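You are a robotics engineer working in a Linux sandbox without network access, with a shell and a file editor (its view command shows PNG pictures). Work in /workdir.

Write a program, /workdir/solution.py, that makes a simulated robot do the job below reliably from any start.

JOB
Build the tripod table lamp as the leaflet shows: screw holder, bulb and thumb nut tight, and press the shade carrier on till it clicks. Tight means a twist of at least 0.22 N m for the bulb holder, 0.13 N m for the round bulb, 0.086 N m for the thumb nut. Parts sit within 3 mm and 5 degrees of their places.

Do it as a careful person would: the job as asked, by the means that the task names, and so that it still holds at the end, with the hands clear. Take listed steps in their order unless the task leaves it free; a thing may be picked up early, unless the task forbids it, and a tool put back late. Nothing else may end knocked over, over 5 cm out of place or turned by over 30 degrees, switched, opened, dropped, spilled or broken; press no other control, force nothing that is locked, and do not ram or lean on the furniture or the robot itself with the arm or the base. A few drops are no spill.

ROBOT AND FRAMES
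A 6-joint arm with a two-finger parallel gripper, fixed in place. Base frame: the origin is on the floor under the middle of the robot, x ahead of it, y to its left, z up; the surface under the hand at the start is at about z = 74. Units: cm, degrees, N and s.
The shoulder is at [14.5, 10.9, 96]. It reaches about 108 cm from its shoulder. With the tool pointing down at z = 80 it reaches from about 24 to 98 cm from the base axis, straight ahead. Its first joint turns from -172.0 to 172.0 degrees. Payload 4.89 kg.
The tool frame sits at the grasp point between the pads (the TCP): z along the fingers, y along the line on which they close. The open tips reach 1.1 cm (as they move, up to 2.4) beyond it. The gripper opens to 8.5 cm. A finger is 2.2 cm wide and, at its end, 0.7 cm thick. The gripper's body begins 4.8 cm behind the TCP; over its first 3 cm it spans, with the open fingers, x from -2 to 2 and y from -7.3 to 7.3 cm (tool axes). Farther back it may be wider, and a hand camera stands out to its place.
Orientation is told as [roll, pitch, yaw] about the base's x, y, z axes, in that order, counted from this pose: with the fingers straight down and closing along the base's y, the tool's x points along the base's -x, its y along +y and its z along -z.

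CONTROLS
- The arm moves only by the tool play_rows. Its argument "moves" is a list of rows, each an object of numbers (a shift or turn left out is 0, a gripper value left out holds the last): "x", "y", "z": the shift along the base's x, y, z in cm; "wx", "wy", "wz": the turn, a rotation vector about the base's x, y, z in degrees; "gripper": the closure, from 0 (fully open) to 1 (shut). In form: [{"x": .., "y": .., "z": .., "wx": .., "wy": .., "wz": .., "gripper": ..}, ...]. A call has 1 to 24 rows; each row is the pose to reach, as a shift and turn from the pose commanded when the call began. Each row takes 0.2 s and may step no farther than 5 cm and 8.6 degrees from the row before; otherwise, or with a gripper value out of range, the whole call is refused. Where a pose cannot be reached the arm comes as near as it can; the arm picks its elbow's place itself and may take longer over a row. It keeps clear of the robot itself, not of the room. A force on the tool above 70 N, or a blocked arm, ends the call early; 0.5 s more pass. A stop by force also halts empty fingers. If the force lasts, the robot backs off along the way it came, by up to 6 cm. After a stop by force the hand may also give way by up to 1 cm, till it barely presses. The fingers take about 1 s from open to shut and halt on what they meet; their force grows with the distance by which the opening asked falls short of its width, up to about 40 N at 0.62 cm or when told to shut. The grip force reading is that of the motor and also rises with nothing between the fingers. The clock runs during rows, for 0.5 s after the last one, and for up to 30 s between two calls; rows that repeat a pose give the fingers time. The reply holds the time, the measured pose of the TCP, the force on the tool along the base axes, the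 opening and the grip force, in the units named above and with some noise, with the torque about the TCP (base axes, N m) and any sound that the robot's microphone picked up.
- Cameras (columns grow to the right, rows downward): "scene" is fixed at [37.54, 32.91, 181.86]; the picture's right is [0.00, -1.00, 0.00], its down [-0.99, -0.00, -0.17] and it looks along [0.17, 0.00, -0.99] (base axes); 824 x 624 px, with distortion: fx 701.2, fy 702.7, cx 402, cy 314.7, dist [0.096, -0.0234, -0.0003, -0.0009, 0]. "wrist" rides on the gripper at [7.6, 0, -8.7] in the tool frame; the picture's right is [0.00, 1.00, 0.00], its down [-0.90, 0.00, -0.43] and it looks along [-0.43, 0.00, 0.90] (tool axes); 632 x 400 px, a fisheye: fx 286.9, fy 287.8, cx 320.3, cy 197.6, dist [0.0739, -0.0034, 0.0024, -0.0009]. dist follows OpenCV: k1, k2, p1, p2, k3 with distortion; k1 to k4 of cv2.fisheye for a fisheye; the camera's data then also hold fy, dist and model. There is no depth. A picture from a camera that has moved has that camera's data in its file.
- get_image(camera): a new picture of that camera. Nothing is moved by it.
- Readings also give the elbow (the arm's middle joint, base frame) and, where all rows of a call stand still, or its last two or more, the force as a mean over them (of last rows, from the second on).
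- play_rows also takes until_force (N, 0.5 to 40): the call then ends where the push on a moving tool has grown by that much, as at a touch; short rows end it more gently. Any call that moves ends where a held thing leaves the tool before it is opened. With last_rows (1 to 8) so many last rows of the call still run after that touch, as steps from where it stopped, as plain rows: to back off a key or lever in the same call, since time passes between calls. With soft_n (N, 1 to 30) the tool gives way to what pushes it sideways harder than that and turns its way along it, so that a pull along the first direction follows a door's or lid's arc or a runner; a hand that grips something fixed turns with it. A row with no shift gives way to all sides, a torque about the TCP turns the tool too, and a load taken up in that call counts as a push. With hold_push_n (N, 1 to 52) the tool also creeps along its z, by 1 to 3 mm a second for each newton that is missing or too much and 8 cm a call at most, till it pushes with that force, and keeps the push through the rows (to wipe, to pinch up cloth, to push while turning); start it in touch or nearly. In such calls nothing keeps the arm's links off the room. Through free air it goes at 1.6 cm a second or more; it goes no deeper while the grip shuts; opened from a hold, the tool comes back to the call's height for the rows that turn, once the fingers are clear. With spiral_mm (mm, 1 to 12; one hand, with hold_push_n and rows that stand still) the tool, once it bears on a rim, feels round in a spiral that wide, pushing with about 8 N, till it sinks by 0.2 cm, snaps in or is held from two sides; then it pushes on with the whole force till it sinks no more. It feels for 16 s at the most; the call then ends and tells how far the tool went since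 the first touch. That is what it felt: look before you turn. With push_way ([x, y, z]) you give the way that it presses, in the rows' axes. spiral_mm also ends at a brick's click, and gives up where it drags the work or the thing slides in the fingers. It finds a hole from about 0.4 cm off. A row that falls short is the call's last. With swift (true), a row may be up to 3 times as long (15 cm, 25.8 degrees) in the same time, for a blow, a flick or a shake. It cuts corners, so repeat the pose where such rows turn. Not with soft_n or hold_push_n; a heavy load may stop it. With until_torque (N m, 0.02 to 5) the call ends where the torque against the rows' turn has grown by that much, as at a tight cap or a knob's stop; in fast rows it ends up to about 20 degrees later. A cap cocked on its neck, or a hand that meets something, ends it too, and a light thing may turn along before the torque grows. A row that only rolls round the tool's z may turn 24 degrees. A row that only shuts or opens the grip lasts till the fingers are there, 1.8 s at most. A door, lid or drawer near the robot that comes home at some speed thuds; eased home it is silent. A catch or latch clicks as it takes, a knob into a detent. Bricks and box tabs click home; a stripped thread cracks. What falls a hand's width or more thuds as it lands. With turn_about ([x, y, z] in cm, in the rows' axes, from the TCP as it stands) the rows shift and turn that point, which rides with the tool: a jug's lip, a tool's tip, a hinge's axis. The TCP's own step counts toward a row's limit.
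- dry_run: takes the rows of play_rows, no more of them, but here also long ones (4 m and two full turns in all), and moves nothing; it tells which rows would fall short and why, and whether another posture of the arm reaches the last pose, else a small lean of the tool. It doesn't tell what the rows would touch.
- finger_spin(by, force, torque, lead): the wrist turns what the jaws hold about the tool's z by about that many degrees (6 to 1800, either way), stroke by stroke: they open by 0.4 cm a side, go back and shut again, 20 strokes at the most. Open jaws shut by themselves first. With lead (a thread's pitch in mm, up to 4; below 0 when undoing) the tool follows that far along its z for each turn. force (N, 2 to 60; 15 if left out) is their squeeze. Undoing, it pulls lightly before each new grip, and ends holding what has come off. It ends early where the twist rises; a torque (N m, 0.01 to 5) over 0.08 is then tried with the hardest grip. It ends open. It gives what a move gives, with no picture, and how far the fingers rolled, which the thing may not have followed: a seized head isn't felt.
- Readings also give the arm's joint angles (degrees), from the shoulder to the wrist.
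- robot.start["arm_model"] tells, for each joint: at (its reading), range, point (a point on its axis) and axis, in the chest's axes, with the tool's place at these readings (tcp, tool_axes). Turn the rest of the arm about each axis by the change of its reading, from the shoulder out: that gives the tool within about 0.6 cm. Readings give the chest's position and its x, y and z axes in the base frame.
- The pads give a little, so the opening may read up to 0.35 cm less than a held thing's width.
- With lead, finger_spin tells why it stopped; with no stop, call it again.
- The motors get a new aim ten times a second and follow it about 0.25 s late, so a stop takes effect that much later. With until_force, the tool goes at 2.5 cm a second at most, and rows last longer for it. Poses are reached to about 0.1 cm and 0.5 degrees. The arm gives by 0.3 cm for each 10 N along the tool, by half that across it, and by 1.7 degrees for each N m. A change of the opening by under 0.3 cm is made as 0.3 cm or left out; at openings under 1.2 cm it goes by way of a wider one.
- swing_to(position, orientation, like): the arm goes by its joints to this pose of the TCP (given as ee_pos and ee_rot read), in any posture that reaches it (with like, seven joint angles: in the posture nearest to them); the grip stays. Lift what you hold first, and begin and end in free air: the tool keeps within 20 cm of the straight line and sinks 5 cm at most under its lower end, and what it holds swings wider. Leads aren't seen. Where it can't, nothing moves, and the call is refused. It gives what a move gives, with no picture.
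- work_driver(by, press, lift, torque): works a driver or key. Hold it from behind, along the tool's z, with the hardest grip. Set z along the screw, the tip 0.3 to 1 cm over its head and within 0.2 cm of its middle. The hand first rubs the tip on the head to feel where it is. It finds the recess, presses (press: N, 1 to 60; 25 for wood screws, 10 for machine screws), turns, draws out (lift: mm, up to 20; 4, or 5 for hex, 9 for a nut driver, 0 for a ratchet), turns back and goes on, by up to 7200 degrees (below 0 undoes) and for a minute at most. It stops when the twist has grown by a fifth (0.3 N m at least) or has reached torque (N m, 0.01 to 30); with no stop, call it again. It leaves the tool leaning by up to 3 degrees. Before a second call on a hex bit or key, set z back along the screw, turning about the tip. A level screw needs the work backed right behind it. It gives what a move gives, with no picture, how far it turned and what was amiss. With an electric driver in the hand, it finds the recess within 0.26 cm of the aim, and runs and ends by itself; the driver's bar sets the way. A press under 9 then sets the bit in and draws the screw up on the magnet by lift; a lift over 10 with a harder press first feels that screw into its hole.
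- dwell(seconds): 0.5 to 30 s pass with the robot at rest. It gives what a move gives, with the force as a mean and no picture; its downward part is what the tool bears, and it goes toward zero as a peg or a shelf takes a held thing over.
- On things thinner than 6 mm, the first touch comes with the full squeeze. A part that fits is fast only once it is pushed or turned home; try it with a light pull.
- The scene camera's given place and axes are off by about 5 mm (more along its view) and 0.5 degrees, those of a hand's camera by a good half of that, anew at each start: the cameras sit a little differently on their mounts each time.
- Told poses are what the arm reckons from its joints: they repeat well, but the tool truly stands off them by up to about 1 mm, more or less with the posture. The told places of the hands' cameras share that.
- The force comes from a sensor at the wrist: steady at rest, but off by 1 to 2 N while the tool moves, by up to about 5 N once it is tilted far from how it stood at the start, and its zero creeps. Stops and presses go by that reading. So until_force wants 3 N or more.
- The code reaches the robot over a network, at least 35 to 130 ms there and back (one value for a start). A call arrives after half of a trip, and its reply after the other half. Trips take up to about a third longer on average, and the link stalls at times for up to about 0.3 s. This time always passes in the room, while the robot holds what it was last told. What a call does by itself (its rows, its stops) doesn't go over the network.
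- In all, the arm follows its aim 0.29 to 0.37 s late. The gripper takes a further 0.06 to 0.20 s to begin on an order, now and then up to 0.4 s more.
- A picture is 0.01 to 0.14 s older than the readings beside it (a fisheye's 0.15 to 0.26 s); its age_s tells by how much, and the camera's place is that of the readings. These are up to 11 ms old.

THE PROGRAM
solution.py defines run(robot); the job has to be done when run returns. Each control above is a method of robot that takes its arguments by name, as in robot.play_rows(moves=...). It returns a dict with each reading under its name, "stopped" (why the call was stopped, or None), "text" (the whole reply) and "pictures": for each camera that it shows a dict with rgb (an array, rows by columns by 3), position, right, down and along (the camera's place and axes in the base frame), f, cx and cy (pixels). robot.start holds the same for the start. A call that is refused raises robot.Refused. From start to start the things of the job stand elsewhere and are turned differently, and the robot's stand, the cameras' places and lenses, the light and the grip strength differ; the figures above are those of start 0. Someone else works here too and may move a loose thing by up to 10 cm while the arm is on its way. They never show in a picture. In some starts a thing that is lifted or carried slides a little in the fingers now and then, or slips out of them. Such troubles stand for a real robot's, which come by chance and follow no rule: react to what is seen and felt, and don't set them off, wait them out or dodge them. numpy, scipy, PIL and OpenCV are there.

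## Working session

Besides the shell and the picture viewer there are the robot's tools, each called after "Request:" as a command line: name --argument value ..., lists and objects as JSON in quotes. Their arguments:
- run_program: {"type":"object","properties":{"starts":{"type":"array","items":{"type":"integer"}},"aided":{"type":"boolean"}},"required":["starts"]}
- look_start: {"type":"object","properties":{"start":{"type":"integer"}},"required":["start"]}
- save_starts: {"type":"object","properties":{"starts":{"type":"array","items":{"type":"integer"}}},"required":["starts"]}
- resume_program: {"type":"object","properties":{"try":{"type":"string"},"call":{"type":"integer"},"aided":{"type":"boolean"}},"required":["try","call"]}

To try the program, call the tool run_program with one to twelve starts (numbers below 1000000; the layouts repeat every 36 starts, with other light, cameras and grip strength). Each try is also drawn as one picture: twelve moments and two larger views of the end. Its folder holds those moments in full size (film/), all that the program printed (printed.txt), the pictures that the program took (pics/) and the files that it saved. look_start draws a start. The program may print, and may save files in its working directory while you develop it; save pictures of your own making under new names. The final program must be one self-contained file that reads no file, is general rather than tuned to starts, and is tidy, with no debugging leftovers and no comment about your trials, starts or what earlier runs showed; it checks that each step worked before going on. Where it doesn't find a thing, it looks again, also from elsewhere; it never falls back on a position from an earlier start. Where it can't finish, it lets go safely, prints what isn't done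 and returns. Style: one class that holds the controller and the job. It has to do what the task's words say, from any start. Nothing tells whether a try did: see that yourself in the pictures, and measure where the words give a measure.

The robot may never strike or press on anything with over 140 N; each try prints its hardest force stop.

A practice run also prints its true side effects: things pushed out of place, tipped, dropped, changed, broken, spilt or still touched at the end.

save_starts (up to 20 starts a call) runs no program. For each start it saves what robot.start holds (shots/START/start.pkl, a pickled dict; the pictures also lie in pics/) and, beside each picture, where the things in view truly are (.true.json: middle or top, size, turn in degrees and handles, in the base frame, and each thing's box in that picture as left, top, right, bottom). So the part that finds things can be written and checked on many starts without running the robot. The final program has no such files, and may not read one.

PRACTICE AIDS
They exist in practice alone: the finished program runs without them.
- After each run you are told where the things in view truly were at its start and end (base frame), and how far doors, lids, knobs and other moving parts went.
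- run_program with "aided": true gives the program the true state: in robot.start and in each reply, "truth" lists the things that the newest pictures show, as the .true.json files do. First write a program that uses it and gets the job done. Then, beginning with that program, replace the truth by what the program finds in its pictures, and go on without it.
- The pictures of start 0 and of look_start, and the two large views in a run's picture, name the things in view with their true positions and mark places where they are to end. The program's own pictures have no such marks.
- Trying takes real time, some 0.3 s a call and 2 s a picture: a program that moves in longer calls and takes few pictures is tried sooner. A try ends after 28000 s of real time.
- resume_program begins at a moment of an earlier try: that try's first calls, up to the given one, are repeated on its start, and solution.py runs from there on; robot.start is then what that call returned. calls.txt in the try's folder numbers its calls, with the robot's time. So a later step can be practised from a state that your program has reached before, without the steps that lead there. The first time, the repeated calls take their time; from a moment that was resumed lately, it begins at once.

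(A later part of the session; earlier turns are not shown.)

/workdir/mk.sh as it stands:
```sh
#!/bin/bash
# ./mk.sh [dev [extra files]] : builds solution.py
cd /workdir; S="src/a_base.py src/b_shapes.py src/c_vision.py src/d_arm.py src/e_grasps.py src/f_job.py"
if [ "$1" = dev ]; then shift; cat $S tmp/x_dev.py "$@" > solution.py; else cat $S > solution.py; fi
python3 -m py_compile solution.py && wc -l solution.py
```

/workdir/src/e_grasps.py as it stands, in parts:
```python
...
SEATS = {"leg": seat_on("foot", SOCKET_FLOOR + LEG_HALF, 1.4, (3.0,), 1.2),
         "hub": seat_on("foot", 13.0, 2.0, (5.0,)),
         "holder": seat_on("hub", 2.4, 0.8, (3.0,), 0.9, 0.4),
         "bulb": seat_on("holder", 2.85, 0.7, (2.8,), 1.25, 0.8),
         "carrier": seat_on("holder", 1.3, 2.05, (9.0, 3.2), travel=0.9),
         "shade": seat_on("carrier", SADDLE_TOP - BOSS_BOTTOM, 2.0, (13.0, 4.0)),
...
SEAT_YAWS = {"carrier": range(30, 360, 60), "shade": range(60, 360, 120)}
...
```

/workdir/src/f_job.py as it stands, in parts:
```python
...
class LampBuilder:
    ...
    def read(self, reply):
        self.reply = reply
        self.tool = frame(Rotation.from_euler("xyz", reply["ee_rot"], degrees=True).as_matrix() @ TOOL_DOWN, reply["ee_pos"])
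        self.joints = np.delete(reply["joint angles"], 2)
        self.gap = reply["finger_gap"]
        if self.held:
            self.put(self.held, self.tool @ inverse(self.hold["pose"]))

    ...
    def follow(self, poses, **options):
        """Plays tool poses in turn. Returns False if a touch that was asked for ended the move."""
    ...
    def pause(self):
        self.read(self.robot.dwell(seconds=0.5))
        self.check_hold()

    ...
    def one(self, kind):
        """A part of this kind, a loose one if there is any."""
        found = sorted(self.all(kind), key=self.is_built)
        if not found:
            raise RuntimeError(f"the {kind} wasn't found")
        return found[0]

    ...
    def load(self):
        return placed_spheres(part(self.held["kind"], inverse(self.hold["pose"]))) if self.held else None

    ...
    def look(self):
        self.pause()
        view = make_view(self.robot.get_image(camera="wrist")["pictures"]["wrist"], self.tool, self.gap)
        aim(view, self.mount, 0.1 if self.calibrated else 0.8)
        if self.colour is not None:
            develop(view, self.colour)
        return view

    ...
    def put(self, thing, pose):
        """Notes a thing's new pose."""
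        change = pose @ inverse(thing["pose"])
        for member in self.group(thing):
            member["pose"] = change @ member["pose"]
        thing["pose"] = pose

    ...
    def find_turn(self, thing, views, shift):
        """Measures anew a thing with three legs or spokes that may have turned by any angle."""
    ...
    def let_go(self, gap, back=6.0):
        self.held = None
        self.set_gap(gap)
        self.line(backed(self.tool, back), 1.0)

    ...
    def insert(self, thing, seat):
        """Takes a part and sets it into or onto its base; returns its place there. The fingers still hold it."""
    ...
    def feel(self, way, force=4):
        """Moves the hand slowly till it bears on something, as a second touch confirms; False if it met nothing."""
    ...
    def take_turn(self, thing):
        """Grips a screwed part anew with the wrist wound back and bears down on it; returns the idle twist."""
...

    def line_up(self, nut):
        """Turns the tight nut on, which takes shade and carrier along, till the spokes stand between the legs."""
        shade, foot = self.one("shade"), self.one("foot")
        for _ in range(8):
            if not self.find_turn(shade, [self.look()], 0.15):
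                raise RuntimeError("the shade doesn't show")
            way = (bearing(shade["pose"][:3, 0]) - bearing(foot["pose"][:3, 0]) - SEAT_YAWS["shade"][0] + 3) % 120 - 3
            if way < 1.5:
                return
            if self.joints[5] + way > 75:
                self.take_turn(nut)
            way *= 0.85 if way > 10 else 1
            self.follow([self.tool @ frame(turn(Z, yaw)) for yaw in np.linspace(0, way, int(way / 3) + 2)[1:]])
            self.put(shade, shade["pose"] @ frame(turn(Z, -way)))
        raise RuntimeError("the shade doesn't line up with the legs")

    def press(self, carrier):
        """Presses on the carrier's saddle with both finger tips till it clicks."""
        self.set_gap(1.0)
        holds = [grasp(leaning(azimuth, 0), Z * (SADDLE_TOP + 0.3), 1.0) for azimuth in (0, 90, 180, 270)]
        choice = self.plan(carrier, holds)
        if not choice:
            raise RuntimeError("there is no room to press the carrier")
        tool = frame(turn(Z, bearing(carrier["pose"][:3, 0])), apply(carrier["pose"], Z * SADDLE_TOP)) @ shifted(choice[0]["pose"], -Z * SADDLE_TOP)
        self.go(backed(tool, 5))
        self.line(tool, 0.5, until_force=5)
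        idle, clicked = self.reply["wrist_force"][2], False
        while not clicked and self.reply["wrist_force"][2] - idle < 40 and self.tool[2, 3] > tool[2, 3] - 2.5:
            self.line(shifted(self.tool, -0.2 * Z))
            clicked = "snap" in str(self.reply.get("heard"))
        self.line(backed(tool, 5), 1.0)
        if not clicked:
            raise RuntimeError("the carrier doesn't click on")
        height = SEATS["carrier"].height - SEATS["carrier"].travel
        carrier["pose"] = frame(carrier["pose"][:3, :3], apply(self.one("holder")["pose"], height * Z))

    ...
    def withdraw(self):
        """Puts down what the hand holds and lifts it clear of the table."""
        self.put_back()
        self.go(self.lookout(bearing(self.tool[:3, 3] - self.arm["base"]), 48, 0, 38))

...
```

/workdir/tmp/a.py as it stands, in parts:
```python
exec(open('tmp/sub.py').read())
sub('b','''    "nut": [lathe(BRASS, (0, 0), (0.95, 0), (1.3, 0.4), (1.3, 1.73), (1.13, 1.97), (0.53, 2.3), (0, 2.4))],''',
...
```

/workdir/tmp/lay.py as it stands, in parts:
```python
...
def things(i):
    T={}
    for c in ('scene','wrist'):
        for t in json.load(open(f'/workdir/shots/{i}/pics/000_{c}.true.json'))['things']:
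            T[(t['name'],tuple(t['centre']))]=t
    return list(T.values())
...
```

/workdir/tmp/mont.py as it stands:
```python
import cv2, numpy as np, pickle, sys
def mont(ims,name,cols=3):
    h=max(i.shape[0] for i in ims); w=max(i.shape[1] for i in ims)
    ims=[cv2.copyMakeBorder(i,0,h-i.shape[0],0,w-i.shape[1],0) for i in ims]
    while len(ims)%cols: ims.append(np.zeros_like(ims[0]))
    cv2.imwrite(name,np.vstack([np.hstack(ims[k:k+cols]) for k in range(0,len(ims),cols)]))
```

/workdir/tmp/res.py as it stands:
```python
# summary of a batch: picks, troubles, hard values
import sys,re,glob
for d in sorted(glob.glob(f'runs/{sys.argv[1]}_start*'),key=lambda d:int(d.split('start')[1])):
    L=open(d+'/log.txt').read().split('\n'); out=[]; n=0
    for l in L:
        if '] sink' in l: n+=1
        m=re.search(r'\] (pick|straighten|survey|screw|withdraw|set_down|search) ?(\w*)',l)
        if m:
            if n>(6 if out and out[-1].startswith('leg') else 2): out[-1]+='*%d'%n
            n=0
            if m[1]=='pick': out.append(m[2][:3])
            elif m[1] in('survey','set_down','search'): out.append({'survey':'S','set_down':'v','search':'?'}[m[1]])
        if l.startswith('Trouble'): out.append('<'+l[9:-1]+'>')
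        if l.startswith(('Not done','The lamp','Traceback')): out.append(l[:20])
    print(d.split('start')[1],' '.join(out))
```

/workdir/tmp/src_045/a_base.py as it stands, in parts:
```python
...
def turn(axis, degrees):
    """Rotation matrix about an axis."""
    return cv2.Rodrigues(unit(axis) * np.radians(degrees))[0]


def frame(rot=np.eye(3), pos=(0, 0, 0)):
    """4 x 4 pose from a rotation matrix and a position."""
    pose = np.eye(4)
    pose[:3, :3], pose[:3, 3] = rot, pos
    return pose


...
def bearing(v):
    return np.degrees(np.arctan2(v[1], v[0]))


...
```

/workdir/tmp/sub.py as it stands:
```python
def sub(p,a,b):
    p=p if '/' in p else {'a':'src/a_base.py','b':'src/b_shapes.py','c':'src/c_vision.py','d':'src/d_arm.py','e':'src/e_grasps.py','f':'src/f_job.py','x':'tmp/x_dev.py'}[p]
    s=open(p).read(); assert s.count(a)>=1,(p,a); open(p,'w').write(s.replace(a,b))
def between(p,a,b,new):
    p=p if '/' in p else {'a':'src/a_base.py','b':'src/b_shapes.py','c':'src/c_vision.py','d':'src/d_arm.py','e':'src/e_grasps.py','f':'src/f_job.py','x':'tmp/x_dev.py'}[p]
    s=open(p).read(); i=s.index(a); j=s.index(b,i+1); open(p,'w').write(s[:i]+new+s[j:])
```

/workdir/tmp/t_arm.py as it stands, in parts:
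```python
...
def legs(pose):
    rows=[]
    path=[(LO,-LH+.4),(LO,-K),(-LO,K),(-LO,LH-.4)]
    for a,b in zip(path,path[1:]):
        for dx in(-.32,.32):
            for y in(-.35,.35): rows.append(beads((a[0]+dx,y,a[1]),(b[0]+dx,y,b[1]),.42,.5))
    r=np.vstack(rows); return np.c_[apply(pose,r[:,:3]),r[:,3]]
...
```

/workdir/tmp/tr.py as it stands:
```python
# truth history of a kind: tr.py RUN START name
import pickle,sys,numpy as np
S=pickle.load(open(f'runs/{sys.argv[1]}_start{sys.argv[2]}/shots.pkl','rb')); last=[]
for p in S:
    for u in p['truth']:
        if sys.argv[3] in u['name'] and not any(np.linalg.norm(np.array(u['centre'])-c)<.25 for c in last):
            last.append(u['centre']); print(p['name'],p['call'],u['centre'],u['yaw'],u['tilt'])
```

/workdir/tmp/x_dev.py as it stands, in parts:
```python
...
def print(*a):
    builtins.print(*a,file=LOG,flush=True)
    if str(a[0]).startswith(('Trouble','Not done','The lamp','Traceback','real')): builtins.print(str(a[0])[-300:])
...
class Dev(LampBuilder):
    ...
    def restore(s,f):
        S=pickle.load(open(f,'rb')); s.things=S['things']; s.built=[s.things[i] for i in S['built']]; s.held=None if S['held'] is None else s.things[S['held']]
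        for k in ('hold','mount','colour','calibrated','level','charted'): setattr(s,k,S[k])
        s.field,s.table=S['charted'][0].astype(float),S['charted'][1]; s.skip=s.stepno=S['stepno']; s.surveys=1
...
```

```bash
cd /workdir; python3 tmp/res.py 053; grep -l "hardest press\|leant" runs/053*/log.txt; grep -n "fit carrier" runs/053_start27/log.txt; sed -n '/fit carrier/,$p' runs/053_start27/log.txt | cut -c1-220 | head -120; python3 tmp/tr.py 053 27 carrier | tail -30
```

```text
16 S leg foo leg <the leg slipped out of the fingers> S ? leg foo leg bul*3 car v foo hub hol bul car <the carrier isn't where it was> S ? car v car sha nut The lamp is built.
21 S leg leg foo leg bul*5 hub hol bul car sha <the shade isn't where it was> S ? sha nut The lamp is built.
24 S leg foo leg foo foo leg bul v bul*3 foo hub hol bul car sha nut The lamp is built.
27 S leg foo leg foo leg bul foo <the leg isn't where it was> S hub hol bul car sha nut The lamp is built.
29 S <the foot isn't where it was seen> S leg foo leg foo leg bul*3 foo hub hol bul car sha nut The lamp is built.
30 S leg foo leg leg v foo leg bul*3 nut v hub hol bul car sha nut The lamp is built.
31 S leg leg <the leg isn't where it was> S ? foo leg foo leg bul*3 foo hub hol bul car sha nut The lamp is built.
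32 S leg foo leg foo leg bul v bul hub hol bul car sha nut The lamp is built.
111:  [373 738s] refit carrier ['57', '58', '46', '56', '59'] OK 0.69 moved [ 0.03  0.04 -0.08 -0.81 -0.5  -0.23] err [ 0.01  0.09 -0.13] tilt 101.2/101
182:[579 1228s] fit carrier
185:    [583 1234s] refit carrier ['72'] OK 0.88 moved [-0.08 -0.08  0.09  0.17  0.86  0.17] err [-0.07  0.    0.  ] tilt 100.7/101
192:  [615 1287s] refit carrier ['75'] OK 0.78 moved [-0.02 -0.03 -0.04 -0.4   0.65 -0.35] err [0.06 0.27 0.04] tilt 0.8/0
201:    [642 1332s] refit carrier ['77'] OK 0.76 moved [ 0.    0.01  0.    0.2   0.2  -0.55] err [ 0.06  0.04 -0.01] tilt 0.3/0
204:    [649 1346s] refit carrier ['78'] OK 0.80 moved [-0.    0.02  0.   -0.05  0.16 -0.62] err [ 0.04 -0.   -0.  ] tilt 0.4/0
  [373 738s] refit carrier ['57', '58', '46', '56', '59'] OK 0.69 moved [ 0.03  0.04 -0.08 -0.81 -0.5  -0.23] err [ 0.01  0.09 -0.13] tilt 101.2/101
  [373 738s] refit nut ['58', '57', '59', '56', '47'] OK 0.78 moved [-0.06  0.06  0.    0.    0.    0.  ] err [0.02 0.12 0.  ] tilt 0.0/0
     foot [30.1  46.   81.97] err [ 0.    0.1  -0.13] tilt 0.0/0 yaw 1.2
     shade [17.94 96.61 79.29] err [ 0.04  0.11 -0.01] tilt 0.0/0 yaw 0.1
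     leg [32.4  43.47 81.47] err [ 0.1   0.07 -0.13] tilt 0.0/180
     leg [26.76 45.28 81.47] err [ 0.06 -0.02 -0.13] tilt 0.0/180
     leg [31.15 49.26 81.47] err [ 0.15  0.16 -0.13] tilt 180.0/1
     hub [39.02 57.04 75.  ] err [0.02 0.14 0.  ] tilt 0.0/0
     holder [36.84 27.47 75.79] err [ 0.04  0.07 -0.02] tilt 0.0/0
     stand [49.76 43.61 75.  ] 
     bulb [49.64 43.61 77.75] err [ 0.04  0.11 -0.05] tilt 0.0/0
     carrier [14.41 56.7  75.67] err [ 0.01  0.09 -0.13] tilt 101.2/101
     nut [ 8.02 75.82 75.2 ] err [0.02 0.12 0.  ] tilt 0.0/0
     mount [-0.31  0.13 -0.62 -0.11  0.06  0.04]
[373 738s] fit hub
  [373 738s] straighten leg
    [378 758s] refit foot ['60'] OK 0.44 moved [-0.01 -0.01 -0.07  0.    0.   -0.  ] err [-0.01  0.09 -0.2 ] tilt 0.0/0 yaw 1.2
    [386 770s] sink 0.01 of 1.20 True z 86.80 calls 2 F [-0.2, -0.1, -0.6]
  [388 774s] straighten leg
    [393 785s] refit foot ['61'] OK 0.41 moved [ 0.05  0.07 -0.03  0.    0.   -0.  ] err [ 0.04  0.16 -0.23] tilt 0.0/0 yaw 1.2
    [401 797s] sink 0.01 of 1.20 True z 86.71 calls 2 F [-0.2, -0.1, -0.5]
  [403 801s] straighten leg
    [407 806s] refit foot ['62'] OK 0.47 moved [-0.09 -0.07  0.07  0.    0.    0.  ] err [-0.05  0.09 -0.15] tilt 0.0/0 yaw 1.2
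    [415 819s] sink 0.00 of 1.20 True z 86.77 calls 2 F [0.1, 0.3, 0.0]
  [417 822s] insert hub
    [417 822s] pick hub [39. 57. 74.] cost 0.00 q [ 48.  40.  96. 136.  90.   8.]
    [421 828s] refit hub ['63'] OK 0.85 moved [-0.02 -0.03  0.    0.    0.    0.  ] err [-0.01  0.1   0.  ] tilt 0.0/0
    [428 839s] held gap 5.51 F [-0.3, -0.1, -1.2]
    [432 844s] refit foot ['64'] OK 0.53 moved [ 0.04 -0.04  0.06  0.    0.    0.  ] err [-0.01  0.06 -0.1 ] tilt 0.0/0 yaw 1.2
    [432 844s] hold hub 64 0.73 -> 0.73 (113) in tool [-0.02  0.    0.01 -0.01 -0.03 -0.  ] err [ 0.06  0.07 -0.03] tilt 0.3/0
    [442 868s] sink 4.84 of 5.60 True z 86.96 calls 4 F [0.2, 0.0, 0.1]
  [446 872s] refit hub ['65'] OK 0.48 moved [ 0.06  0.01  0.05 -0.08  0.26  0.  ] err [ 0.05  0.07 -0.05] tilt 0.3/0
[446 872s] fit holder
  [446 872s] insert holder
    [446 872s] pick holder [37. 27. 74.] cost 0.00 q [ 23.  16. 138. 154.  90.   3.]
    [450 878s] refit holder ['66'] OK 0.79 moved [-0.01 -0.01  0.    0.    0.    0.  ] err [ 0.03  0.06 -0.02] tilt 0.0/0
    [457 889s] held gap 4.47 F [-0.4, 0.5, -1.4]
    [461 894s] refit foot ['67'] OK 0.49 moved [-0.01 -0.    0.01  0.    0.    0.  ] err [-0.02  0.05 -0.08] tilt 0.0/0 yaw 1.2
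    [461 894s] hold holder 67 0.89 -> 0.94 (116) in tool [ 0.03  0.03 -0.06  0.03 -0.03  0.  ] err [-0.01 -0.01  0.03] tilt 0.2/1
    [466 905s] sink 2.07 of 3.41 True z 90.25 calls 3 F [0.0, 0.2, 0.6]
    [469 907s] refit foot ['68'] OK 0.50 moved [0.   0.02 0.02 0.   0.   0.  ] err [-0.02  0.08 -0.07] tilt 0.0/0 yaw 1.2
    [469 907s] tip rise -0.12 68 0.87 -> 0.93 (118) moved [ 0.03  0.05 -0.03] err [ 0.01  0.09 -0.03] tilt 0.5/1
    [474 916s] sink 1.34 of 2.13 True z 89.43 calls 2 F [0.6, -0.1, -0.4]
  [478 921s] centre [ 0.    0.1  -0.03 -0.52  0.15 -0.  ]
  [478 921s] screw holder
      [479] finger_spin {'fingers rolled': 880.0, 'strokes': 6} gap 6.73
      [480] finger_spin {'stopped': 'the twist at the wrist rose to the torque asked for', 'fingers rolled': 204.0, 'strokes': 4} gap 6.67
    [480 1018s] tighten holder
      [489 1029s] twist 0.008 q6 -60 F [-0.2, 0.1, -0.4]
      [500 1042s] twist 0.273 q6 -41 F [-1.8, -2.0, 11.6]
      [505 1047s] twist 0.292 q6 -38 F [-1.1, -2.0, 10.9]
      [510 1052s] twist 0.345 q6 -36 F [-1.3, -2.0, 11.2]
[512 1056s] fit bulb
  [512 1056s] insert bulb
    [512 1056s] pick bulb [50. 44. 74.] cost 0.00 q [ 32.  32. 103. 135.  90.  36.]
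    [516 1064s] refit bulb ['69'] OK 0.89 moved [-0.    0.01  0.    0.    0.    0.  ] err [ 0.03  0.11 -0.05] tilt 0.0/0
    [523 1074s] held gap 3.68 F [0.0, -0.2, -0.7]
    [527 1081s] refit foot ['70'] OK 0.61 moved [-0.   -0.03 -0.    0.    0.    0.  ] err [-0.02  0.05 -0.07] tilt 0.0/0 yaw 1.2
    [527 1081s] hold bulb 70 0.62 -> 0.68 (95) in tool [ 0.1   0.02 -0.03 -0.02  1.59 -0.  ] err [ 0.01  0.12 -0.05] tilt 1.7/1
    [533 1093s] sink 1.95 of 3.21 True z 92.54 calls 3 F [-0.1, 0.3, -0.1]
    [536 1095s] refit foot ['71'] OK 0.61 moved [-0.    0.02 -0.03  0.    0.    0.  ] err [-0.02  0.07 -0.1 ] tilt 0.0/0 yaw 1.2
    [536 1095s] tip rise -0.09 71 0.66 -> 0.65 (95) moved [ 0.04  0.03 -0.08] err [-0.    0.12 -0.08] tilt 0.8/2
    [541 1104s] sink 1.29 of 2.02 True z 91.78 calls 2 F [1.3, 0.8, -0.6]
  [545 1109s] centre [ 0.06  0.15  0.05 -1.82  1.4   0.  ]
  [545 1109s] screw bulb
      [546] finger_spin {'stopped': 'the twist at the wrist rose to the torque asked for', 'fingers rolled': 1006.0, 'strokes': 8} gap 5.45
    [546 1186s] tighten bulb
      [553 1198s] twist 0.022 q6 -60 F [0.0, 0.3, -0.5]
      [566 1212s] twist 0.175 q6 -38 F [-0.4, 0.2, 4.1]
      [572 1219s] twist 0.203 q6 -33 F [0.4, 0.5, 3.8]
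      [577 1224s] twist 0.275 q6 -31 F [0.3, 1.7, 4.0]
[579 1228s] fit carrier
  [579 1228s] insert carrier
    [579 1228s] pick carrier [18. 61. 77.] cost 0.40 q [ 74.  35. 122. 179. 106.  20.]
    [583 1234s] refit carrier ['72'] OK 0.88 moved [-0.08 -0.08  0.09  0.17  0.86  0.17] err [-0.07  0.    0.  ] tilt 100.7/101
    [590 1245s] held gap 5.48 F [-1.1, 1.5, -0.8]
    [595 1254s] refit foot ['73'] OK 0.81 moved [0.02 0.08 0.06 0.   0.   0.  ] err [-0.    0.15 -0.04] tilt 0.0/0 yaw 1.2
    [595 1254s] hold carrier 73 0.57 -> 0.83 (396) in tool [-0.07  0.04 -0.1  -0.27 -0.27 -0.26] err [ 0.01  0.15 -0.09] tilt 0.6/1
    [602 1265s] refit foot ['74'] OK 0.85 moved [ 0.01 -0.    0.04  0.    0.    0.  ] err [0.01 0.15 0.  ] tilt 0.0/0 yaw 1.2
    [602 1265s] hold carrier 74 0.75 -> 0.78 (318) in tool [ 0.08  0.    0.02  0.12  0.4  -0.05] err [ 0.06  0.14 -0.05] tilt 0.5/0
    [611 1283s] sink 3.24 of 3.81 True z 90.17 calls 3 F [1.6, -0.7, -2.9]
  [615 1287s] refit carrier ['75'] OK 0.78 moved [-0.02 -0.03 -0.04 -0.4   0.65 -0.35] err [0.06 0.27 0.04] tilt 0.8/0
  [615 1287s] press carrier
      [627] play_rows {'heard': 'snap'} gap 1.07
[628 1308s] fit shade
  [628 1308s] insert shade
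    [628 1308s] pick shade [18. 97. 74.] cost 0.60 q [ 72.  66.  37. 124.  79. -25.]
    [632 1315s] refit shade ['76'] OK 0.83 moved [ 0.01 -0.05  0.    0.    0.   -0.  ] err [ 0.05  0.06 -0.01] tilt 0.0/0 yaw 0.1
    [638 1325s] held gap 2.23 F [-0.7, 1.1, -1.7]
    [642 1332s] refit foot ['77'] OK 0.71 moved [ 0.03 -0.1   0.01  0.    0.    0.  ] err [0.04 0.05 0.01] tilt 0.0/0 yaw 1.2
    [642 1332s] refit carrier ['77'] OK 0.76 moved [ 0.    0.01  0.    0.2   0.2  -0.55] err [ 0.06  0.04 -0.01] tilt 0.3/0
    [642 1332s] hold shade 77 0.76 -> 0.92 (829) in tool [-0.02 -0.07  0.04  0.11 -0.04 -0.28] err [ 0.01  0.04 -0.06] tilt 0.2/0 yaw 0.3
    [649 1346s] refit foot ['78'] OK 0.75 moved [-0.04 -0.06  0.01  0.    0.    0.  ] err [ 0.   -0.01  0.02] tilt 0.0/0 yaw 1.2
    [649 1346s] refit carrier ['78'] OK 0.80 moved [-0.    0.02  0.   -0.05  0.16 -0.62] err [ 0.04 -0.   -0.  ] tilt 0.4/0
    [649 1346s] hold shade 78 0.90 -> 0.93 (825) in tool [ 0.03  0.02 -0.01  0.09 -0.02  0.18] err [-0.02  0.08  0.03] tilt 0.5/1 yaw 0.6
    [659 1367s] sink 3.99 of 4.71 True z 90.01 calls 4 F [-0.4, 1.1, 0.0]
  [663 1372s] refit shade ['79'] OK 0.91 moved [ 0.04 -0.03 -0.01 -0.06 -0.02 -0.61] err [-0.02  0.08 -0.03] tilt 0.4/0 yaw 0.4
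[663 1372s] fit nut
  [663 1372s] insert nut
    [663 1372s] pick nut [ 8. 76. 74.] cost 0.00 q [ 78.  50.  75. 125.  90.  -2.]
    [666 1378s] refit nut ['80'] OK 0.90 moved [-0.01 -0.06  0.    0.    0.    0.  ] err [0.01 0.06 0.  ] tilt 0.0/0
    [673 1388s] held gap 2.64 F [-0.4, 0.8, -1.7]
    [677 1394s] refit foot ['81'] OK 0.72 moved [-0.01  0.05 -0.01  0.    0.    0.  ] err [-0.01  0.04  0.01] tilt 0.0/0 yaw 1.2
    [677 1394s] refit shade ['81'] OK 0.94 moved [ 0.02 -0.05 -0.   -0.02  0.06 -0.52] err [-0.05  0.1  -0.03] tilt 0.4/0 yaw 0.5
    [677 1394s] hold nut 81 0.62 -> 0.74 (37) in tool [ 0.04  0.06 -0.01 -0.   -0.    0.  ] err [-0.05  0.07  0.  ] tilt 0.5/0
    [682 1406s] sink 2.10 of 3.32 True z 101.37 calls 3 F [0.4, 0.6, -0.3]
    [685 1408s] refit foot ['82'] OK 0.78 moved [ 0.05  0.02 -0.02  0.    0.    0.  ] err [ 0.04  0.06 -0.02] tilt 0.0/0 yaw 1.2
    [685 1408s] refit shade ['82'] OK 0.93 moved [ 0.01 -0.01 -0.   -0.06 -0.01  0.01] err [ 0.    0.12 -0.06] tilt 0.4/0 yaw 0.5
    [685 1408s] tip rise -0.04 82 0.57 -> 0.63 (39) moved [ 0.07  0.02 -0.03] err [-0.01  0.03 -0.06] tilt 0.5/0
    [690 1416s] sink 0.68 of 1.48 True z 101.17 calls 2 F [-0.8, 0.5, -0.5]
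  [692 1418s] centre [-0.01  0.    0.   -0.09 -0.44  0.  ]
  [692 1418s] screw nut
      [693] finger_spin {'fingers rolled': 1060.0, 'strokes': 7} gap 4.03
      [694] finger_spin {'fingers rolled': 900.0, 'strokes': 6} gap 3.97
      [695] finger_spin {'stopped': 'the twist at the wrist rose to the torque asked for', 'fingers rolled': 203.0, 'strokes': 4} gap 4.03
    [695 1582s] tighten nut
      [704 1594s] twist 0.020 q6 -60 F [-0.3, 0.3, -0.4]
      [715 1606s] twist 0.107 q6 -35 F [-0.6, 2.2, 9.7]
      [720 1611s] twist 0.085 q6 -30 F [-1.1, 2.3, 10.6]
      [725 1616s] twist 0.107 q6 -25 F [-2.1, 2.9, 10.0]
0 3 [14.4, 56.6, 75.8] -40.0 101
73 595 [30.0, 45.9, 105.2] -18.0 1
74 602 [30.0, 45.9, 99.5] -18.0 0
75 615 [30.1, 45.8, 96.2] -18.0 0
76 632 [30.1, 45.9, 95.4] -18.0 0
85 780 [30.1, 45.8, 95.9] -128.0 0
```

```bash
cd /workdir && sed -n '/tighten nut/,$p' runs/053_start27/log.txt | cut -c1-220; for n in carrier shade nut; do python3 tmp/tr.py 053 27 $n | tail -5; done; sed -n '720,786p' runs/053_start27/calls.txt | cut -c1-200
```

```text
    [695 1582s] tighten nut
      [704 1594s] twist 0.020 q6 -60 F [-0.3, 0.3, -0.4]
      [715 1606s] twist 0.107 q6 -35 F [-0.6, 2.2, 9.7]
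      [720 1611s] twist 0.085 q6 -30 F [-1.1, 2.3, 10.6]
      [725 1616s] twist 0.107 q6 -25 F [-2.1, 2.9, 10.0]
      [730 1621s] twist 0.133 q6 -20 F [-0.6, 2.2, 10.3]
      [735 1627s] twist 0.152 q6 -15 F [-0.5, 2.0, 10.5]
      [740 1632s] twist 0.143 q6 -10 F [0.0, 1.8, 9.6]
      [745 1637s] twist 0.133 q6 -6 F [-0.7, 1.5, 10.7]
      [750 1642s] twist 0.140 q6 -0 F [-0.8, 1.9, 9.6]
      [755 1648s] twist 0.152 q6 5 F [0.1, 1.4, 10.6]
      [760 1653s] twist 0.170 q6 9 F [-0.3, 1.8, 10.7]
    [760 1653s] line_up nut
      [762 1654s] find_turn shade True 0.90 [ -0.11  -0.05   0.02  -0.2    0.04 -29.06] err [-0.    0.07 -0.04] tilt 0.4/0 yaw 0.5
      [771 1669s] twist 0.016 q6 -60 F [-0.5, 0.6, -0.3]
      [777 1681s] find_turn shade True 0.93 [-0.02  0.05  0.05  0.27 -0.06 38.08] err [-0.02  0.12  0.01] tilt 0.4/0 yaw -0.3
      [780 1689s] find_turn shade True 0.95 [-0.02  0.02  0.41  0.01 -0.    0.75] err [ 0.06  0.13 -0.07] tilt 0.4/0 yaw 0.7
      [783 1694s] find_turn shade True 0.93 [ 0.01  0.01  0.02  0.   -0.    0.  ] err [ 0.07  0.14 -0.06] tilt 0.4/0 yaw 0.2
[785 1702s] withdraw
The lamp is built.
real 997 s cpu 81 s mem 298 MB
73 595 [30.0, 45.9, 105.2] -18.0 1
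74 602 [30.0, 45.9, 99.5] -18.0 0
75 615 [30.1, 45.8, 96.2] -18.0 0
76 632 [30.1, 45.9, 95.4] -18.0 0
85 780 [30.1, 45.8, 95.9] -128.0 0
75 615 [30.1, 45.8, 96.2] -18.0 0
76 632 [30.1, 45.9, 95.4] -18.0 0
77 642 [30.2, 46.0, 108.3] 162.0 0
78 649 [30.1, 45.8, 99.2] 161.0 1
85 780 [30.0, 45.8, 95.8] 50.0 0
0 3 [8.0, 75.7, 75.2] -90.0 0
81 677 [29.6, 46.3, 104.7] -115.0 0
82 685 [29.7, 46.3, 103.1] -116.0 0
83 762 [30.1, 45.8, 101.7] 178.0 0
85 780 [30.2, 45.8, 102.3] 95.0 0
720 1610.8 s dwell
721 1611.9 s play_rows
722 1612.9 s dwell
723 1614.0 s dwell
724 1615.0 s dwell
725 1616.1 s dwell
726 1617.1 s play_rows
727 1618.2 s dwell
728 1619.2 s dwell
729 1620.3 s dwell
730 1621.3 s dwell
731 1622.4 s play_rows
732 1623.4 s dwell
733 1624.5 s dwell
734 1625.5 s dwell
735 1626.6 s dwell
736 1627.7 s play_rows
737 1628.7 s dwell
738 1629.8 s dwell
739 1630.8 s dwell
740 1631.9 s dwell
741 1632.9 s play_rows
742 1634.0 s dwell
743 1635.0 s dwell
744 1636.1 s dwell
745 1637.2 s dwell
746 1638.2 s play_rows
747 1639.2 s dwell
748 1640.3 s dwell
749 1641.3 s dwell
750 1642.4 s dwell
751 1643.5 s play_rows
752 1644.5 s dwell
753 1645.6 s dwell
754 1646.6 s dwell
755 1647.7 s dwell
756 1648.7 s play_rows
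757 1649.8 s dwell
758 1650.8 s dwell
759 1651.9 s dwell
760 1652.9 s dwell
761 1654.0 s dwell
762 1654.0 s get_image
763 1658.9 s play_rows
764 1661.8 s play_rows
765 1662.8 s play_rows
766 1663.9 s play_rows
767 1664.9 s dwell
768 1666.0 s dwell
769 1667.0 s dwell
770 1668.1 s dwell
771 1669.1 s dwell
772 1670.6 s play_rows
773 1671.8 s play_rows
774 1677.2 s play_rows
775 1679.5 s play_rows
776 1680.6 s dwell
777 1680.7 s get_image
778 1687.6 s play_rows
779 1688.6 s dwell
780 1688.7 s get_image
781 1693.1 s play_rows
782 1694.2 s dwell
783 1694.2 s get_image
784 1699.4 s play_rows
785 1701.7 s play_rows
786 1705.8 s play_rows
```

```bash
cd /workdir && python3 - <<'E'
import pickle,numpy as np,cv2,sys
sys.path.insert(0,'tmp')
from mont import mont
S=pickle.load(open('runs/053_start27/shots.pkl','rb'))
np.set_printoptions(precision=2,suppress=True,linewidth=170)
for s in S[82:]:
    print(s['name'],s['call'],s['tool'][:3,3],s['tool'][:3,2],s['gap'],[(u['name'][-6:],u['centre'],u['yaw'],u['tilt']) for u in s['truth'] if u['name'] in('drum shade','thumb nut','shade carrier','round bulb','bulb holder')])
mont([np.asarray(s['rgb'])[:,:,::-1].astype(np.uint8).copy() for s in S[83:87]],'tmp/m.png',2)
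E
ls runs/053_start27 runs/053_start27/film; cat runs/053_start27/printed.txt | tail
```

```text
82 685 [ 29.73  46.33 104.77] [-0.01  0.01 -1.  ] 2.64 [(' shade', [30.2, 45.8, 95.3], 160.0, 0), ('holder', [30.1, 45.9, 90.8], -77.0, 0), ('d bulb', [30.1, 45.9, 94.4], -146.0, 0), ('arrier', [30.1, 45.9, 95.4], -18.0, 0), ('mb nut', [29.7, 46.3, 103.1], -116.0, 0)]
83 762 [ 30.17  45.88 103.87] [ 0.    0.01 -1.  ] 2.64 [(' shade', [30.1, 45.8, 95.3], 131.0, 0), ('holder', [30.1, 45.9, 90.8], -87.0, 0), ('d bulb', [30.1, 45.9, 94.4], -156.0, 0), ('arrier', [30.1, 45.8, 95.4], -47.0, 0), ('mb nut', [30.1, 45.8, 101.7], 178.0, 0)]
84 777 [ 30.12  45.83 103.55] [-0.  0. -1.] 2.64 [(' shade', [30.1, 45.8, 95.3], 94.0, 0), ('holder', [30.1, 45.9, 90.8], -88.0, 0), ('d bulb', [30.1, 45.9, 94.4], -157.0, 0), ('arrier', [30.1, 45.9, 95.4], -85.0, 0), ('mb nut', [30.1, 45.9, 101.8], 139.0, 0)]
85 780 [ 30.13  45.82 103.99] [ 0.  0. -1.] 2.64 [(' shade', [30.0, 45.8, 95.8], 50.0, 0), ('holder', [30.1, 45.9, 90.8], -88.0, 0), ('d bulb', [30.1, 45.9, 94.4], -157.0, 0), ('arrier', [30.1, 45.8, 95.9], -128.0, 0), ('mb nut', [30.2, 45.8, 102.3], 95.0, 0)]
86 783 [ 30.12  45.79 103.98] [ 0.  0. -1.] 2.64 [(' shade', [30.0, 45.8, 95.8], 42.0, 0), ('holder', [30.1, 45.9, 90.8], -89.0, 0), ('d bulb', [30.1, 45.9, 94.4], -157.0, 0), ('arrier', [30.1, 45.8, 95.9], -137.0, 0), ('mb nut', [30.1, 45.8, 102.3], 87.0, 0)]
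runs/053_start27:
calls.txt
ck_0.pkl
ck_111.pkl
ck_174.pkl
ck_234.pkl
ck_294.pkl
ck_446.pkl
ck_512.pkl
ck_579.pkl
ck_628.pkl
ck_663.pkl
ck_67.pkl
film
film.png
log.txt
pics
printed.txt
shots.pkl
solution.py
state.pkl

runs/053_start27/film:
00_0s.png
01_48s.png
02_85s.png
03_163s.png
04_259s.png
05_360s.png
06_559s.png
07_730s.png
08_902s.png
09_1186s.png
10_1388s.png
11_1706s.png
Trouble: the leg isn't where it was.
The lamp is built.
real 997 s cpu 81 s mem 298 MB
```

View /workdir/tmp/m.png

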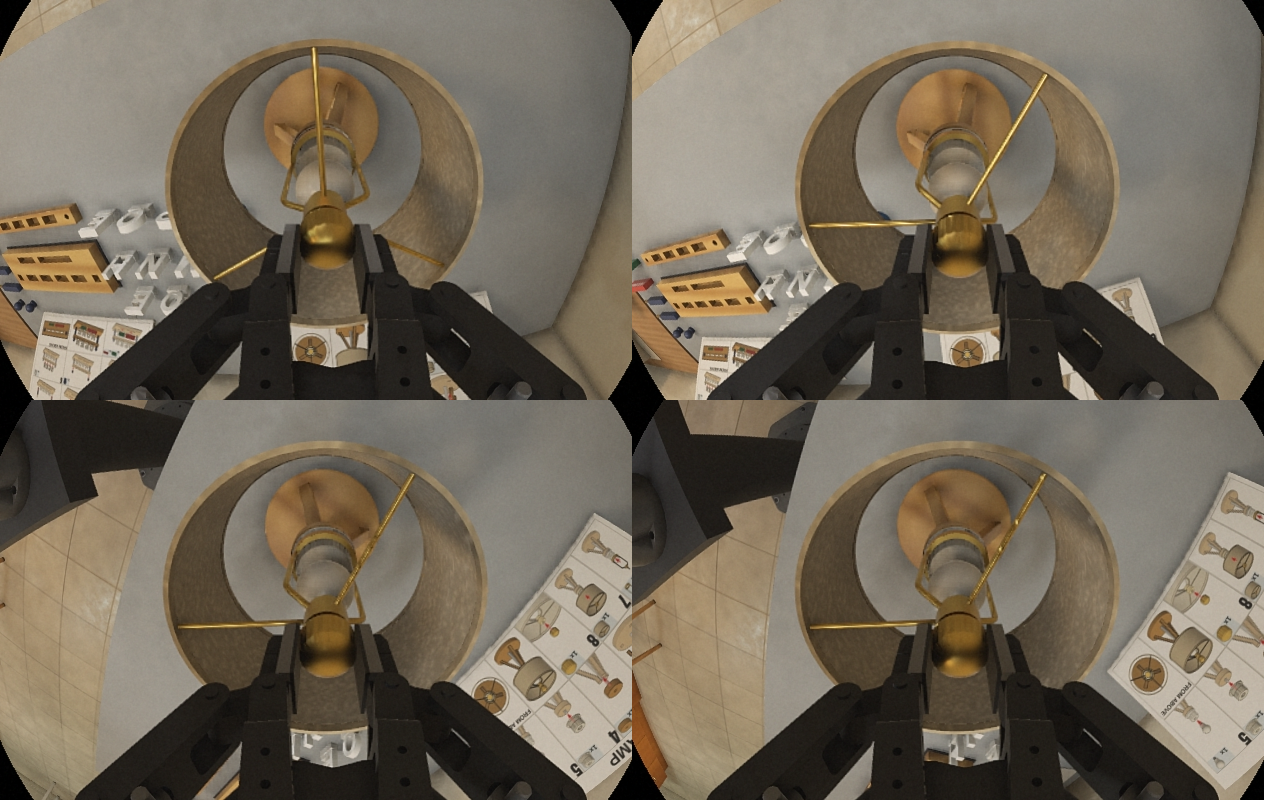

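```bash
cd /workdir && for n in holder hub "lamp foot"; do python3 tmp/tr.py 053 27 "$n" | tail -8; done; cat > tmp/x7.py <<'E'
def MAIN(d):
    def show(tag):
        r=d.reply; print(tag,'t %.1f'%r['t'],d.tool[:3,3],'q6 %.1f'%d.joints[5],'F',r['wrist_force'],'T',r['ft_torque'],r['finger_gap'],r['grip_force'],r.get('heard'),r['stopped'])
    def truth():
        r=d.robot.get_image(camera='wrist'); print('     ',[(u['name'][-6:],u['centre'][2],u['yaw'],u['tilt']) for u in r['truth'] if u['name'] in('drum shade','thumb nut','shade carrier','bulb holder')])
    d.pause(); show('start'); truth()
    for k in range(4):
        d.follow([d.tool @ frame(turn(Z, yaw)) for yaw in np.linspace(0, 11.5, 5)[1:]]); show(k); truth()
    d.pause(); show('end'); print(d.reply['text'])
E
./mk.sh dev tmp/x7.py
```

```text
0 3 [36.8, 27.4, 75.8] -74.0 0
67 461 [29.4, 46.5, 94.1] -42.0 1
68 469 [29.4, 46.5, 92.5] -41.0 1
69 516 [30.1, 45.9, 90.8] -74.0 0
0 3 [39.0, 56.9, 75.0] 58.0 0
64 432 [30.0, 45.9, 92.9] 88.0 0
65 446 [30.1, 45.9, 88.0] 88.0 0
0 3 [29.1, 72.1, 82.1] 82.0 0
31 189 [29.2, 72.4, 82.1] 47.0 0
41 290 [30.1, 45.9, 82.1] 41.0 0
2224 solution.py
```

Request:
resume_program --try "053_start27" --call 776 --aided true

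```text
start 27: the program ran to its end; ended at 1691 s after 11 calls; force stops 0; side effects: tl finial is still touched; picture: runs/054_start27/film.png
truly, at the start (base frame, cm): lamp foot middle [29.1, 72.1, 82.1], turned 82.0 degrees; lamp leg middle [48.3, 65.6, 74.7], turned -47.0 degrees; lamp leg middle [51.9, 58.4, 74.7], turned -42.0 degrees; lamp leg middle [60.1, 54.3, 74.7], turned -53.0 degrees; lamp hub middle [39.0, 56.9, 75.0], turned 58.0 degrees; drum shade middle [17.9, 96.5, 79.3], turned 169.0 degrees; bulb holder middle [36.8, 27.4, 75.8], turned -74.0 degrees; round bulb middle [27.7, 48.5, 75.5], turned -103.0 degrees; shade carrier middle [14.4, 56.6, 75.8], turned -40.0 degrees; thumb nut middle [8.0, 75.7, 75.2], turned -90.0 degrees; block letter middle [53.4, 35.7, 77.4], turned -45.0 degrees; block letter middle [59.0, 30.1, 77.4], turned -45.0 degrees; bulb stand middle [49.9, 43.5, 75.0], turned -45.0 degrees; block letter middle [59.8, 42.1, 77.4], turned -45.0 degrees; block letter middle [64.7, 24.4, 77.4], turned -45.0 degrees; block letter middle [65.4, 36.4, 77.4], turned -45.0 degrees
truly, at the end (base frame, cm): lamp foot middle [30.1, 45.9, 82.1], turned 41.0 degrees; lamp leg middle [26.8, 45.3, 81.6], turned 11.0 degrees; lamp leg middle [31.3, 49.0, 81.6], turned 72.0 degrees; lamp hub middle [30.0, 45.8, 88.0], turned 81.0 degrees; drum shade middle [30.0, 45.8, 95.5], turned 48.0 degrees; bulb holder middle [30.1, 45.9, 90.8], turned -89.0 degrees; round bulb middle [30.1, 45.9, 94.4], turned -158.0 degrees; shade carrier middle [30.1, 45.8, 95.6], turned -130.0 degrees; thumb nut middle [30.1, 45.8, 102.0], turned 93.0 degrees; bulb stand middle [49.7, 43.5, 75.0], turned -45.0 degrees; block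 letter middle [59.8, 42.1, 77.4], turned -45.0 degrees
real 15 s cpu 1 s mem 92 MB
```

```bash
cd /workdir && cat runs/054_start27/log.txt | cut -c1-600
```

```text
start t 1681.7 [ 30.11  45.84 103.54] q6 15.9 F [-1.2, -0.1, -6.3] T [-0.02, -0.2, 0.08] 2.64 34.7 None None
      [(' shade', 95.3, 94.0, 0), ('holder', 90.8, -88.0, 0), ('arrier', 95.4, -85.0, 0), ('mb nut', 101.8, 139.0, 0)]
0 t 1684.2 [ 30.13  45.79 103.79] q6 27.5 F [-0.9, 0.2, -0.2] T [-0.1, -0.15, 0.16] 2.64 34.9 None None
      [(' shade', 95.6, 82.0, 0), ('holder', 90.8, -88.0, 0), ('arrier', 95.7, -96.0, 0), ('mb nut', 102.1, 127.0, 0)]
1 t 1686.0 [ 30.11  45.79 103.7 ] q6 38.8 F [-0.6, 0.3, -0.5] T [-0.04, -0.12, 0.19] 2.64 34.9 None None
      [(' shade', 95.5, 71.0, 0), ('holder', 90.8, -88.0, 0), ('arrier', 95.6, -107.0, 0), ('mb nut', 102.0, 116.0, 0)]
2 t 1687.7 [ 30.1  45.8 103.7] q6 50.2 F [-1.0, 0.5, -0.4] T [-0.07, -0.16, 0.21] 2.64 35.1 None None
      [(' shade', 95.5, 60.0, 0), ('holder', 90.8, -89.0, 0), ('arrier', 95.6, -119.0, 0), ('mb nut', 102.0, 105.0, 0)]
3 t 1689.4 [ 30.08  45.77 103.71] q6 62.0 F [-0.4, 0.2, -0.6] T [-0.05, -0.05, 0.19] 2.64 34.9 None None
      [(' shade', 95.5, 48.0, 0), ('holder', 90.8, -89.0, 0), ('arrier', 95.6, -130.0, 0), ('mb nut', 102.0, 93.0, 0)]
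end t 1690.5 [ 30.08  45.77 103.7 ] q6 62.1 F [-0.8, 0.8, -0.8] T [-0.12, -0.08, 0.14] 2.64 34.7 None None
t: 1690.5
ee_pos: [30.08, 45.77, 103.7]
ee_rot: [0.3, -0.1, -14.9]
wrist_force: [-0.8, 0.8, -0.8]
mean force: [-0.62, 0.55, -0.72]
ft_torque: [-0.12, -0.08, 0.14]
finger_gap: 2.64
grip_force: 34.7
joint angles: [47.2, 2.8, 0.0, 102.9, 106.0, 90.0, 62.1]
elbow: [6.9, 2.01, 138.41]
chest position: [0.01, 0.0, 95.98]
chest axes: [[1.0, 0.0, 0.0], [0.0, 1.0, 0.0], [0.0, 0.0, 1.0]]
real 15 s cpu 1 s mem 92 MB
```

```bash
cd /workdir && for d in runs/047* runs/053*; do echo "$d: $(sed -n '/tighten nut/,$p' $d/log.txt | awk '/twist/{printf "%s@%s ", $4,$6} /find_turn/{match($0,/\[[^]]*\] err/); s=substr($0,RSTART,RLENGTH); gsub(/\] err/,"",s); n=split(s,a," "); printf "| turn %s ", a[n]}')"; done
```

```text
runs/047_start14: 0.022@-60 0.080@-45 0.092@-40 0.098@-20 0.107@-15 0.125@-10 0.128@-5 0.135@0 0.138@5 0.130@10 0.122@15 0.130@20 0.140@25 0.135@30 0.130@35 0.145@40 0.145@45 0.133@50 0.138@55 0.130@60 -0.002@-60 0.145@-55 0.155@-50 | turn 39.63 | turn 24.69 | turn 6.42 | turn 1.15 | turn 0.25 
runs/047_start16: 
runs/047_start17: 0.004@-60 0.077@-30 0.083@-25 0.093@-20 0.112@-15 0.105@-10 0.115@-5 0.093@-0 0.115@5 0.122@10 0.122@15 0.128@20 0.130@25 0.120@30 0.135@35 0.135@40 0.125@44 0.120@50 0.120@55 0.145@60 -0.020@-60 0.145@-55 | turn 40.26 | turn 2.04 | turn 0.68 
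runs/047_start18: -0.010@-60 0.065@-40 0.080@-35 0.067@-30 0.080@-25 0.072@-20 0.085@-5 0.102@0 0.098@5 0.088@10 0.100@15 0.085@20 0.098@25 0.098@30 0.112@35 0.105@40 0.117@45 0.098@50 0.100@55 0.122@60 -0.038@-60 0.092@-55 0.122@-50 | turn 36.03 | turn 2.34 | turn 0.54 
runs/047_start19: 0.032@-60 0.083@-40 0.105@-35 0.122@-30 0.115@-26 0.108@-20 0.158@-15 0.128@-10 0.143@-6 0.152@-0 0.130@5 0.125@10 0.135@14 0.140@20 0.145@25 0.128@30 0.152@35 0.142@40 0.133@45 0.143@50 0.138@54 0.168@60 0.010@-60 0.175@-55 | turn 24.52 | turn 1.86 | turn 0.65 
runs/047_start21: -0.056@-60 0.013@-46 0.030@-40 0.030@-35 0.022@-30 0.040@-20 0.058@-16 0.055@-10 0.053@-6 0.065@-1 0.070@4 0.062@9 0.085@14 0.067@20 0.065@24 0.088@29 0.088@34 0.075@39 0.085@44 0.080@50 0.083@54 0.085@60 -0.058@-60 0.095@-56 | turn 46.8 | turn 3.65 | turn 0.42 | turn 0.64 
runs/047_start25: 0.038@-60 0.098@-45 0.112@-40 0.133@-35 0.133@-30 0.168@-25 0.158@-20 0.152@-15 0.130@-10 0.143@-5 0.170@10 0.188@15 0.180@20 0.155@25 0.158@30 0.178@35 0.152@40 0.165@45 0.168@50 0.170@55 0.193@60 | turn -53.5 0.028@-60 | turn 31.05 | turn 1.65 | turn 0.51 
runs/047_start26: 0.004@-60 0.068@-45 0.083@-40 0.085@-35 0.093@-15 0.105@-10 0.110@-5 0.108@0 0.108@5 0.107@10 0.115@15 0.120@20 0.115@25 0.105@30 0.133@35 0.135@40 0.140@45 0.125@50 0.128@55 0.133@60 -0.016@-60 0.125@-55 0.128@-50 0.138@-45 | turn 39.27 | turn 3.59 | turn 2.4 | turn 1.12 
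runs/053_start16: 0.026@-60 0.103@-45 0.120@-40 0.143@-35 0.145@-30 0.152@-25 0.140@-20 0.150@-15 0.138@-10 0.152@-5 0.140@-0 0.163@5 0.155@10 0.158@15 0.180@20 | turn -47.67 0.014@-60 | turn 17.6 | turn 3.07 | turn 0.31 
runs/053_start21: -0.040@-60 0.020@-45 0.035@-40 0.055@-35 0.058@-16 0.060@-10 0.083@-6 0.080@-1 0.085@4 0.098@9 0.092@14 0.088@20 0.088@24 0.088@30 0.095@34 0.105@40 0.102@45 0.105@50 0.113@54 | turn -60.13 -0.052@-60 | turn 6.63 | turn -1.81 
runs/053_start24: 0.010@-60 0.068@-40 0.087@-36 0.100@-30 0.125@-26 0.128@-20 0.138@-15 0.128@-10 0.138@-6 0.133@-1 0.135@4 0.155@10 0.155@14 0.150@19 0.143@24 0.108@29 0.155@34 0.155@39 0.152@44 0.152@49 0.160@54 0.170@59 | turn 41.57 -0.004@-60 | turn 2.9 | turn 2.12 | turn 0.78 
runs/053_start27: 0.020@-60 0.107@-35 0.085@-30 0.107@-25 0.133@-20 0.152@-15 0.143@-10 0.133@-6 0.140@-0 0.152@5 0.170@9 | turn -29.06 0.016@-60 | turn 38.08 | turn 0.75 | turn 0. 
runs/053_start29: 0.000@-60 0.077@-40 0.107@-35 0.110@-30 0.117@-25 0.117@-20 0.117@-15 0.140@-10 0.170@-5 | turn -27.79 -0.006@-60 | turn 26.76 | turn 0.79 | turn 0.49 
runs/053_start30: -0.022@-60 0.048@-45 0.062@-40 0.075@-35 0.073@-30 0.077@-25 0.070@-20 0.100@-5 0.105@0 0.098@5 0.102@10 0.112@15 0.100@20 0.133@25 | turn -34.21 -0.020@-60 | turn 28.88 | turn 0.93 | turn -0.01 
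runs/053_start31: 0.032@-60 0.100@-45 0.090@-25 0.090@-20 0.115@-15 0.125@-10 0.128@-5 0.120@-0 0.112@5 0.117@10 0.138@15 0.135@20 0.160@25 0.138@30 0.140@35 0.135@40 0.135@45 0.155@50 0.155@55 0.138@60 -0.002@-60 0.128@-55 0.170@-50 | turn 44.48 | turn 25.87 | turn 3.8 | turn 0.41 
runs/053_start32: 0.010@-60 0.062@-50 0.090@-46 0.105@-40 0.095@-35 0.130@-31 0.122@-26 0.110@-21 0.120@-16 0.130@-10 0.125@-6 0.147@-1 0.145@4 0.112@9 0.128@14 0.142@19 0.128@24 0.128@29 0.122@34 0.152@39 0.135@44 0.158@49 0.147@54 0.182@59 | turn 26.96 -0.004@-60 | turn 16.65 | turn 10.69 | turn 0.86 | turn 0.47 
```

```bash
cd /workdir && python3 - <<'E'
exec(open('tmp/sub.py').read())
between('f','    def line_up(self, nut):','    def press(self, carrier):','''    def line_up(self, nut):
        """Turns the tight nut on, which takes shade and carrier along, till the spokes stand between the legs.
        If the carrier rides up meanwhile, it is pushed home again."""
        shade, foot = self.one("shade"), self.one("foot")
        for _ in range(12):
            if not self.find_turn(shade, [self.look()], 0.15):
                raise RuntimeError("the shade doesn't show")
            way = (bearing(shade["pose"][:3, 0]) - bearing(foot["pose"][:3, 0]) - SEAT_YAWS["shade"][0] + 3) % 120 - 3
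            if shade["pose"][2, 3] > self.one("carrier")["pose"][2, 3] + SEATS["shade"].height + 0.25:
                self.feel(-1.0 * Z, 18)
                continue
            if way < 1.5:
                return
            way = min(0.85 * way, 60) if way > 10 else way
            if self.joints[5] + way > 75:
                self.take_turn(nut)
            self.follow([self.tool @ frame(turn(Z, yaw)) for yaw in np.linspace(0, way, int(way / 3) + 2)[1:]])
            self.put(shade, shade["pose"] @ frame(turn(Z, -way)))
        raise RuntimeError("the shade doesn't line up with the legs")

''')
E
for d in runs/047* runs/053*; do grep "find_turn shade" $d/log.txt | sed 's/.*True [0-9.]* \[ *//; s/\].*//' | awk '{s+=$3; printf "%.2f ", s} END{print ""}'; done | tr '\n' '|'
cat > tmp/x7.py <<'E'
def MAIN(d):
    S=pickle.load(open('/workdir/runs/053_start27/shots.pkl','rb'))[86]['state']; del_=None
    d.restore('/workdir/runs/053_start27/ck_663.pkl'); d.things=S['things']; d.built=[d.things[i] for i in S['built']]
    nut=d.one('nut'); nut['grip']=np.array([30.17,45.88,104.0]); d.line_up(nut); print(d.reply['wrist_force']); d.let_go(4.2); d.withdraw()
E
./mk.sh dev tmp/x7.py
```

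```text
-0.03 -0.02 -0.06 -0.04 -0.05 ||-0.02 -0.04 -0.03 |-0.02 0.01 -0.00 |-0.03 -0.03 -0.04 |-0.01 -0.02 -0.01 -0.02 |0.01 -0.01 -0.03 0.02 |0.01 0.00 -0.01 -0.02 |-0.07 -0.07 -0.13 -0.09 |-0.01 0.00 0.00 |-0.05 -0.03 -0.04 -0.02 |0.02 0.07 0.48 0.50 |-0.02 0.02 0.03 0.01 |-0.08 -0.06 -0.06 -0.07 |0.00 -0.01 -0.02 -0.01 |-0.06 -0.05 -0.04 -0.05 -0.04 |2223 solution.py
```

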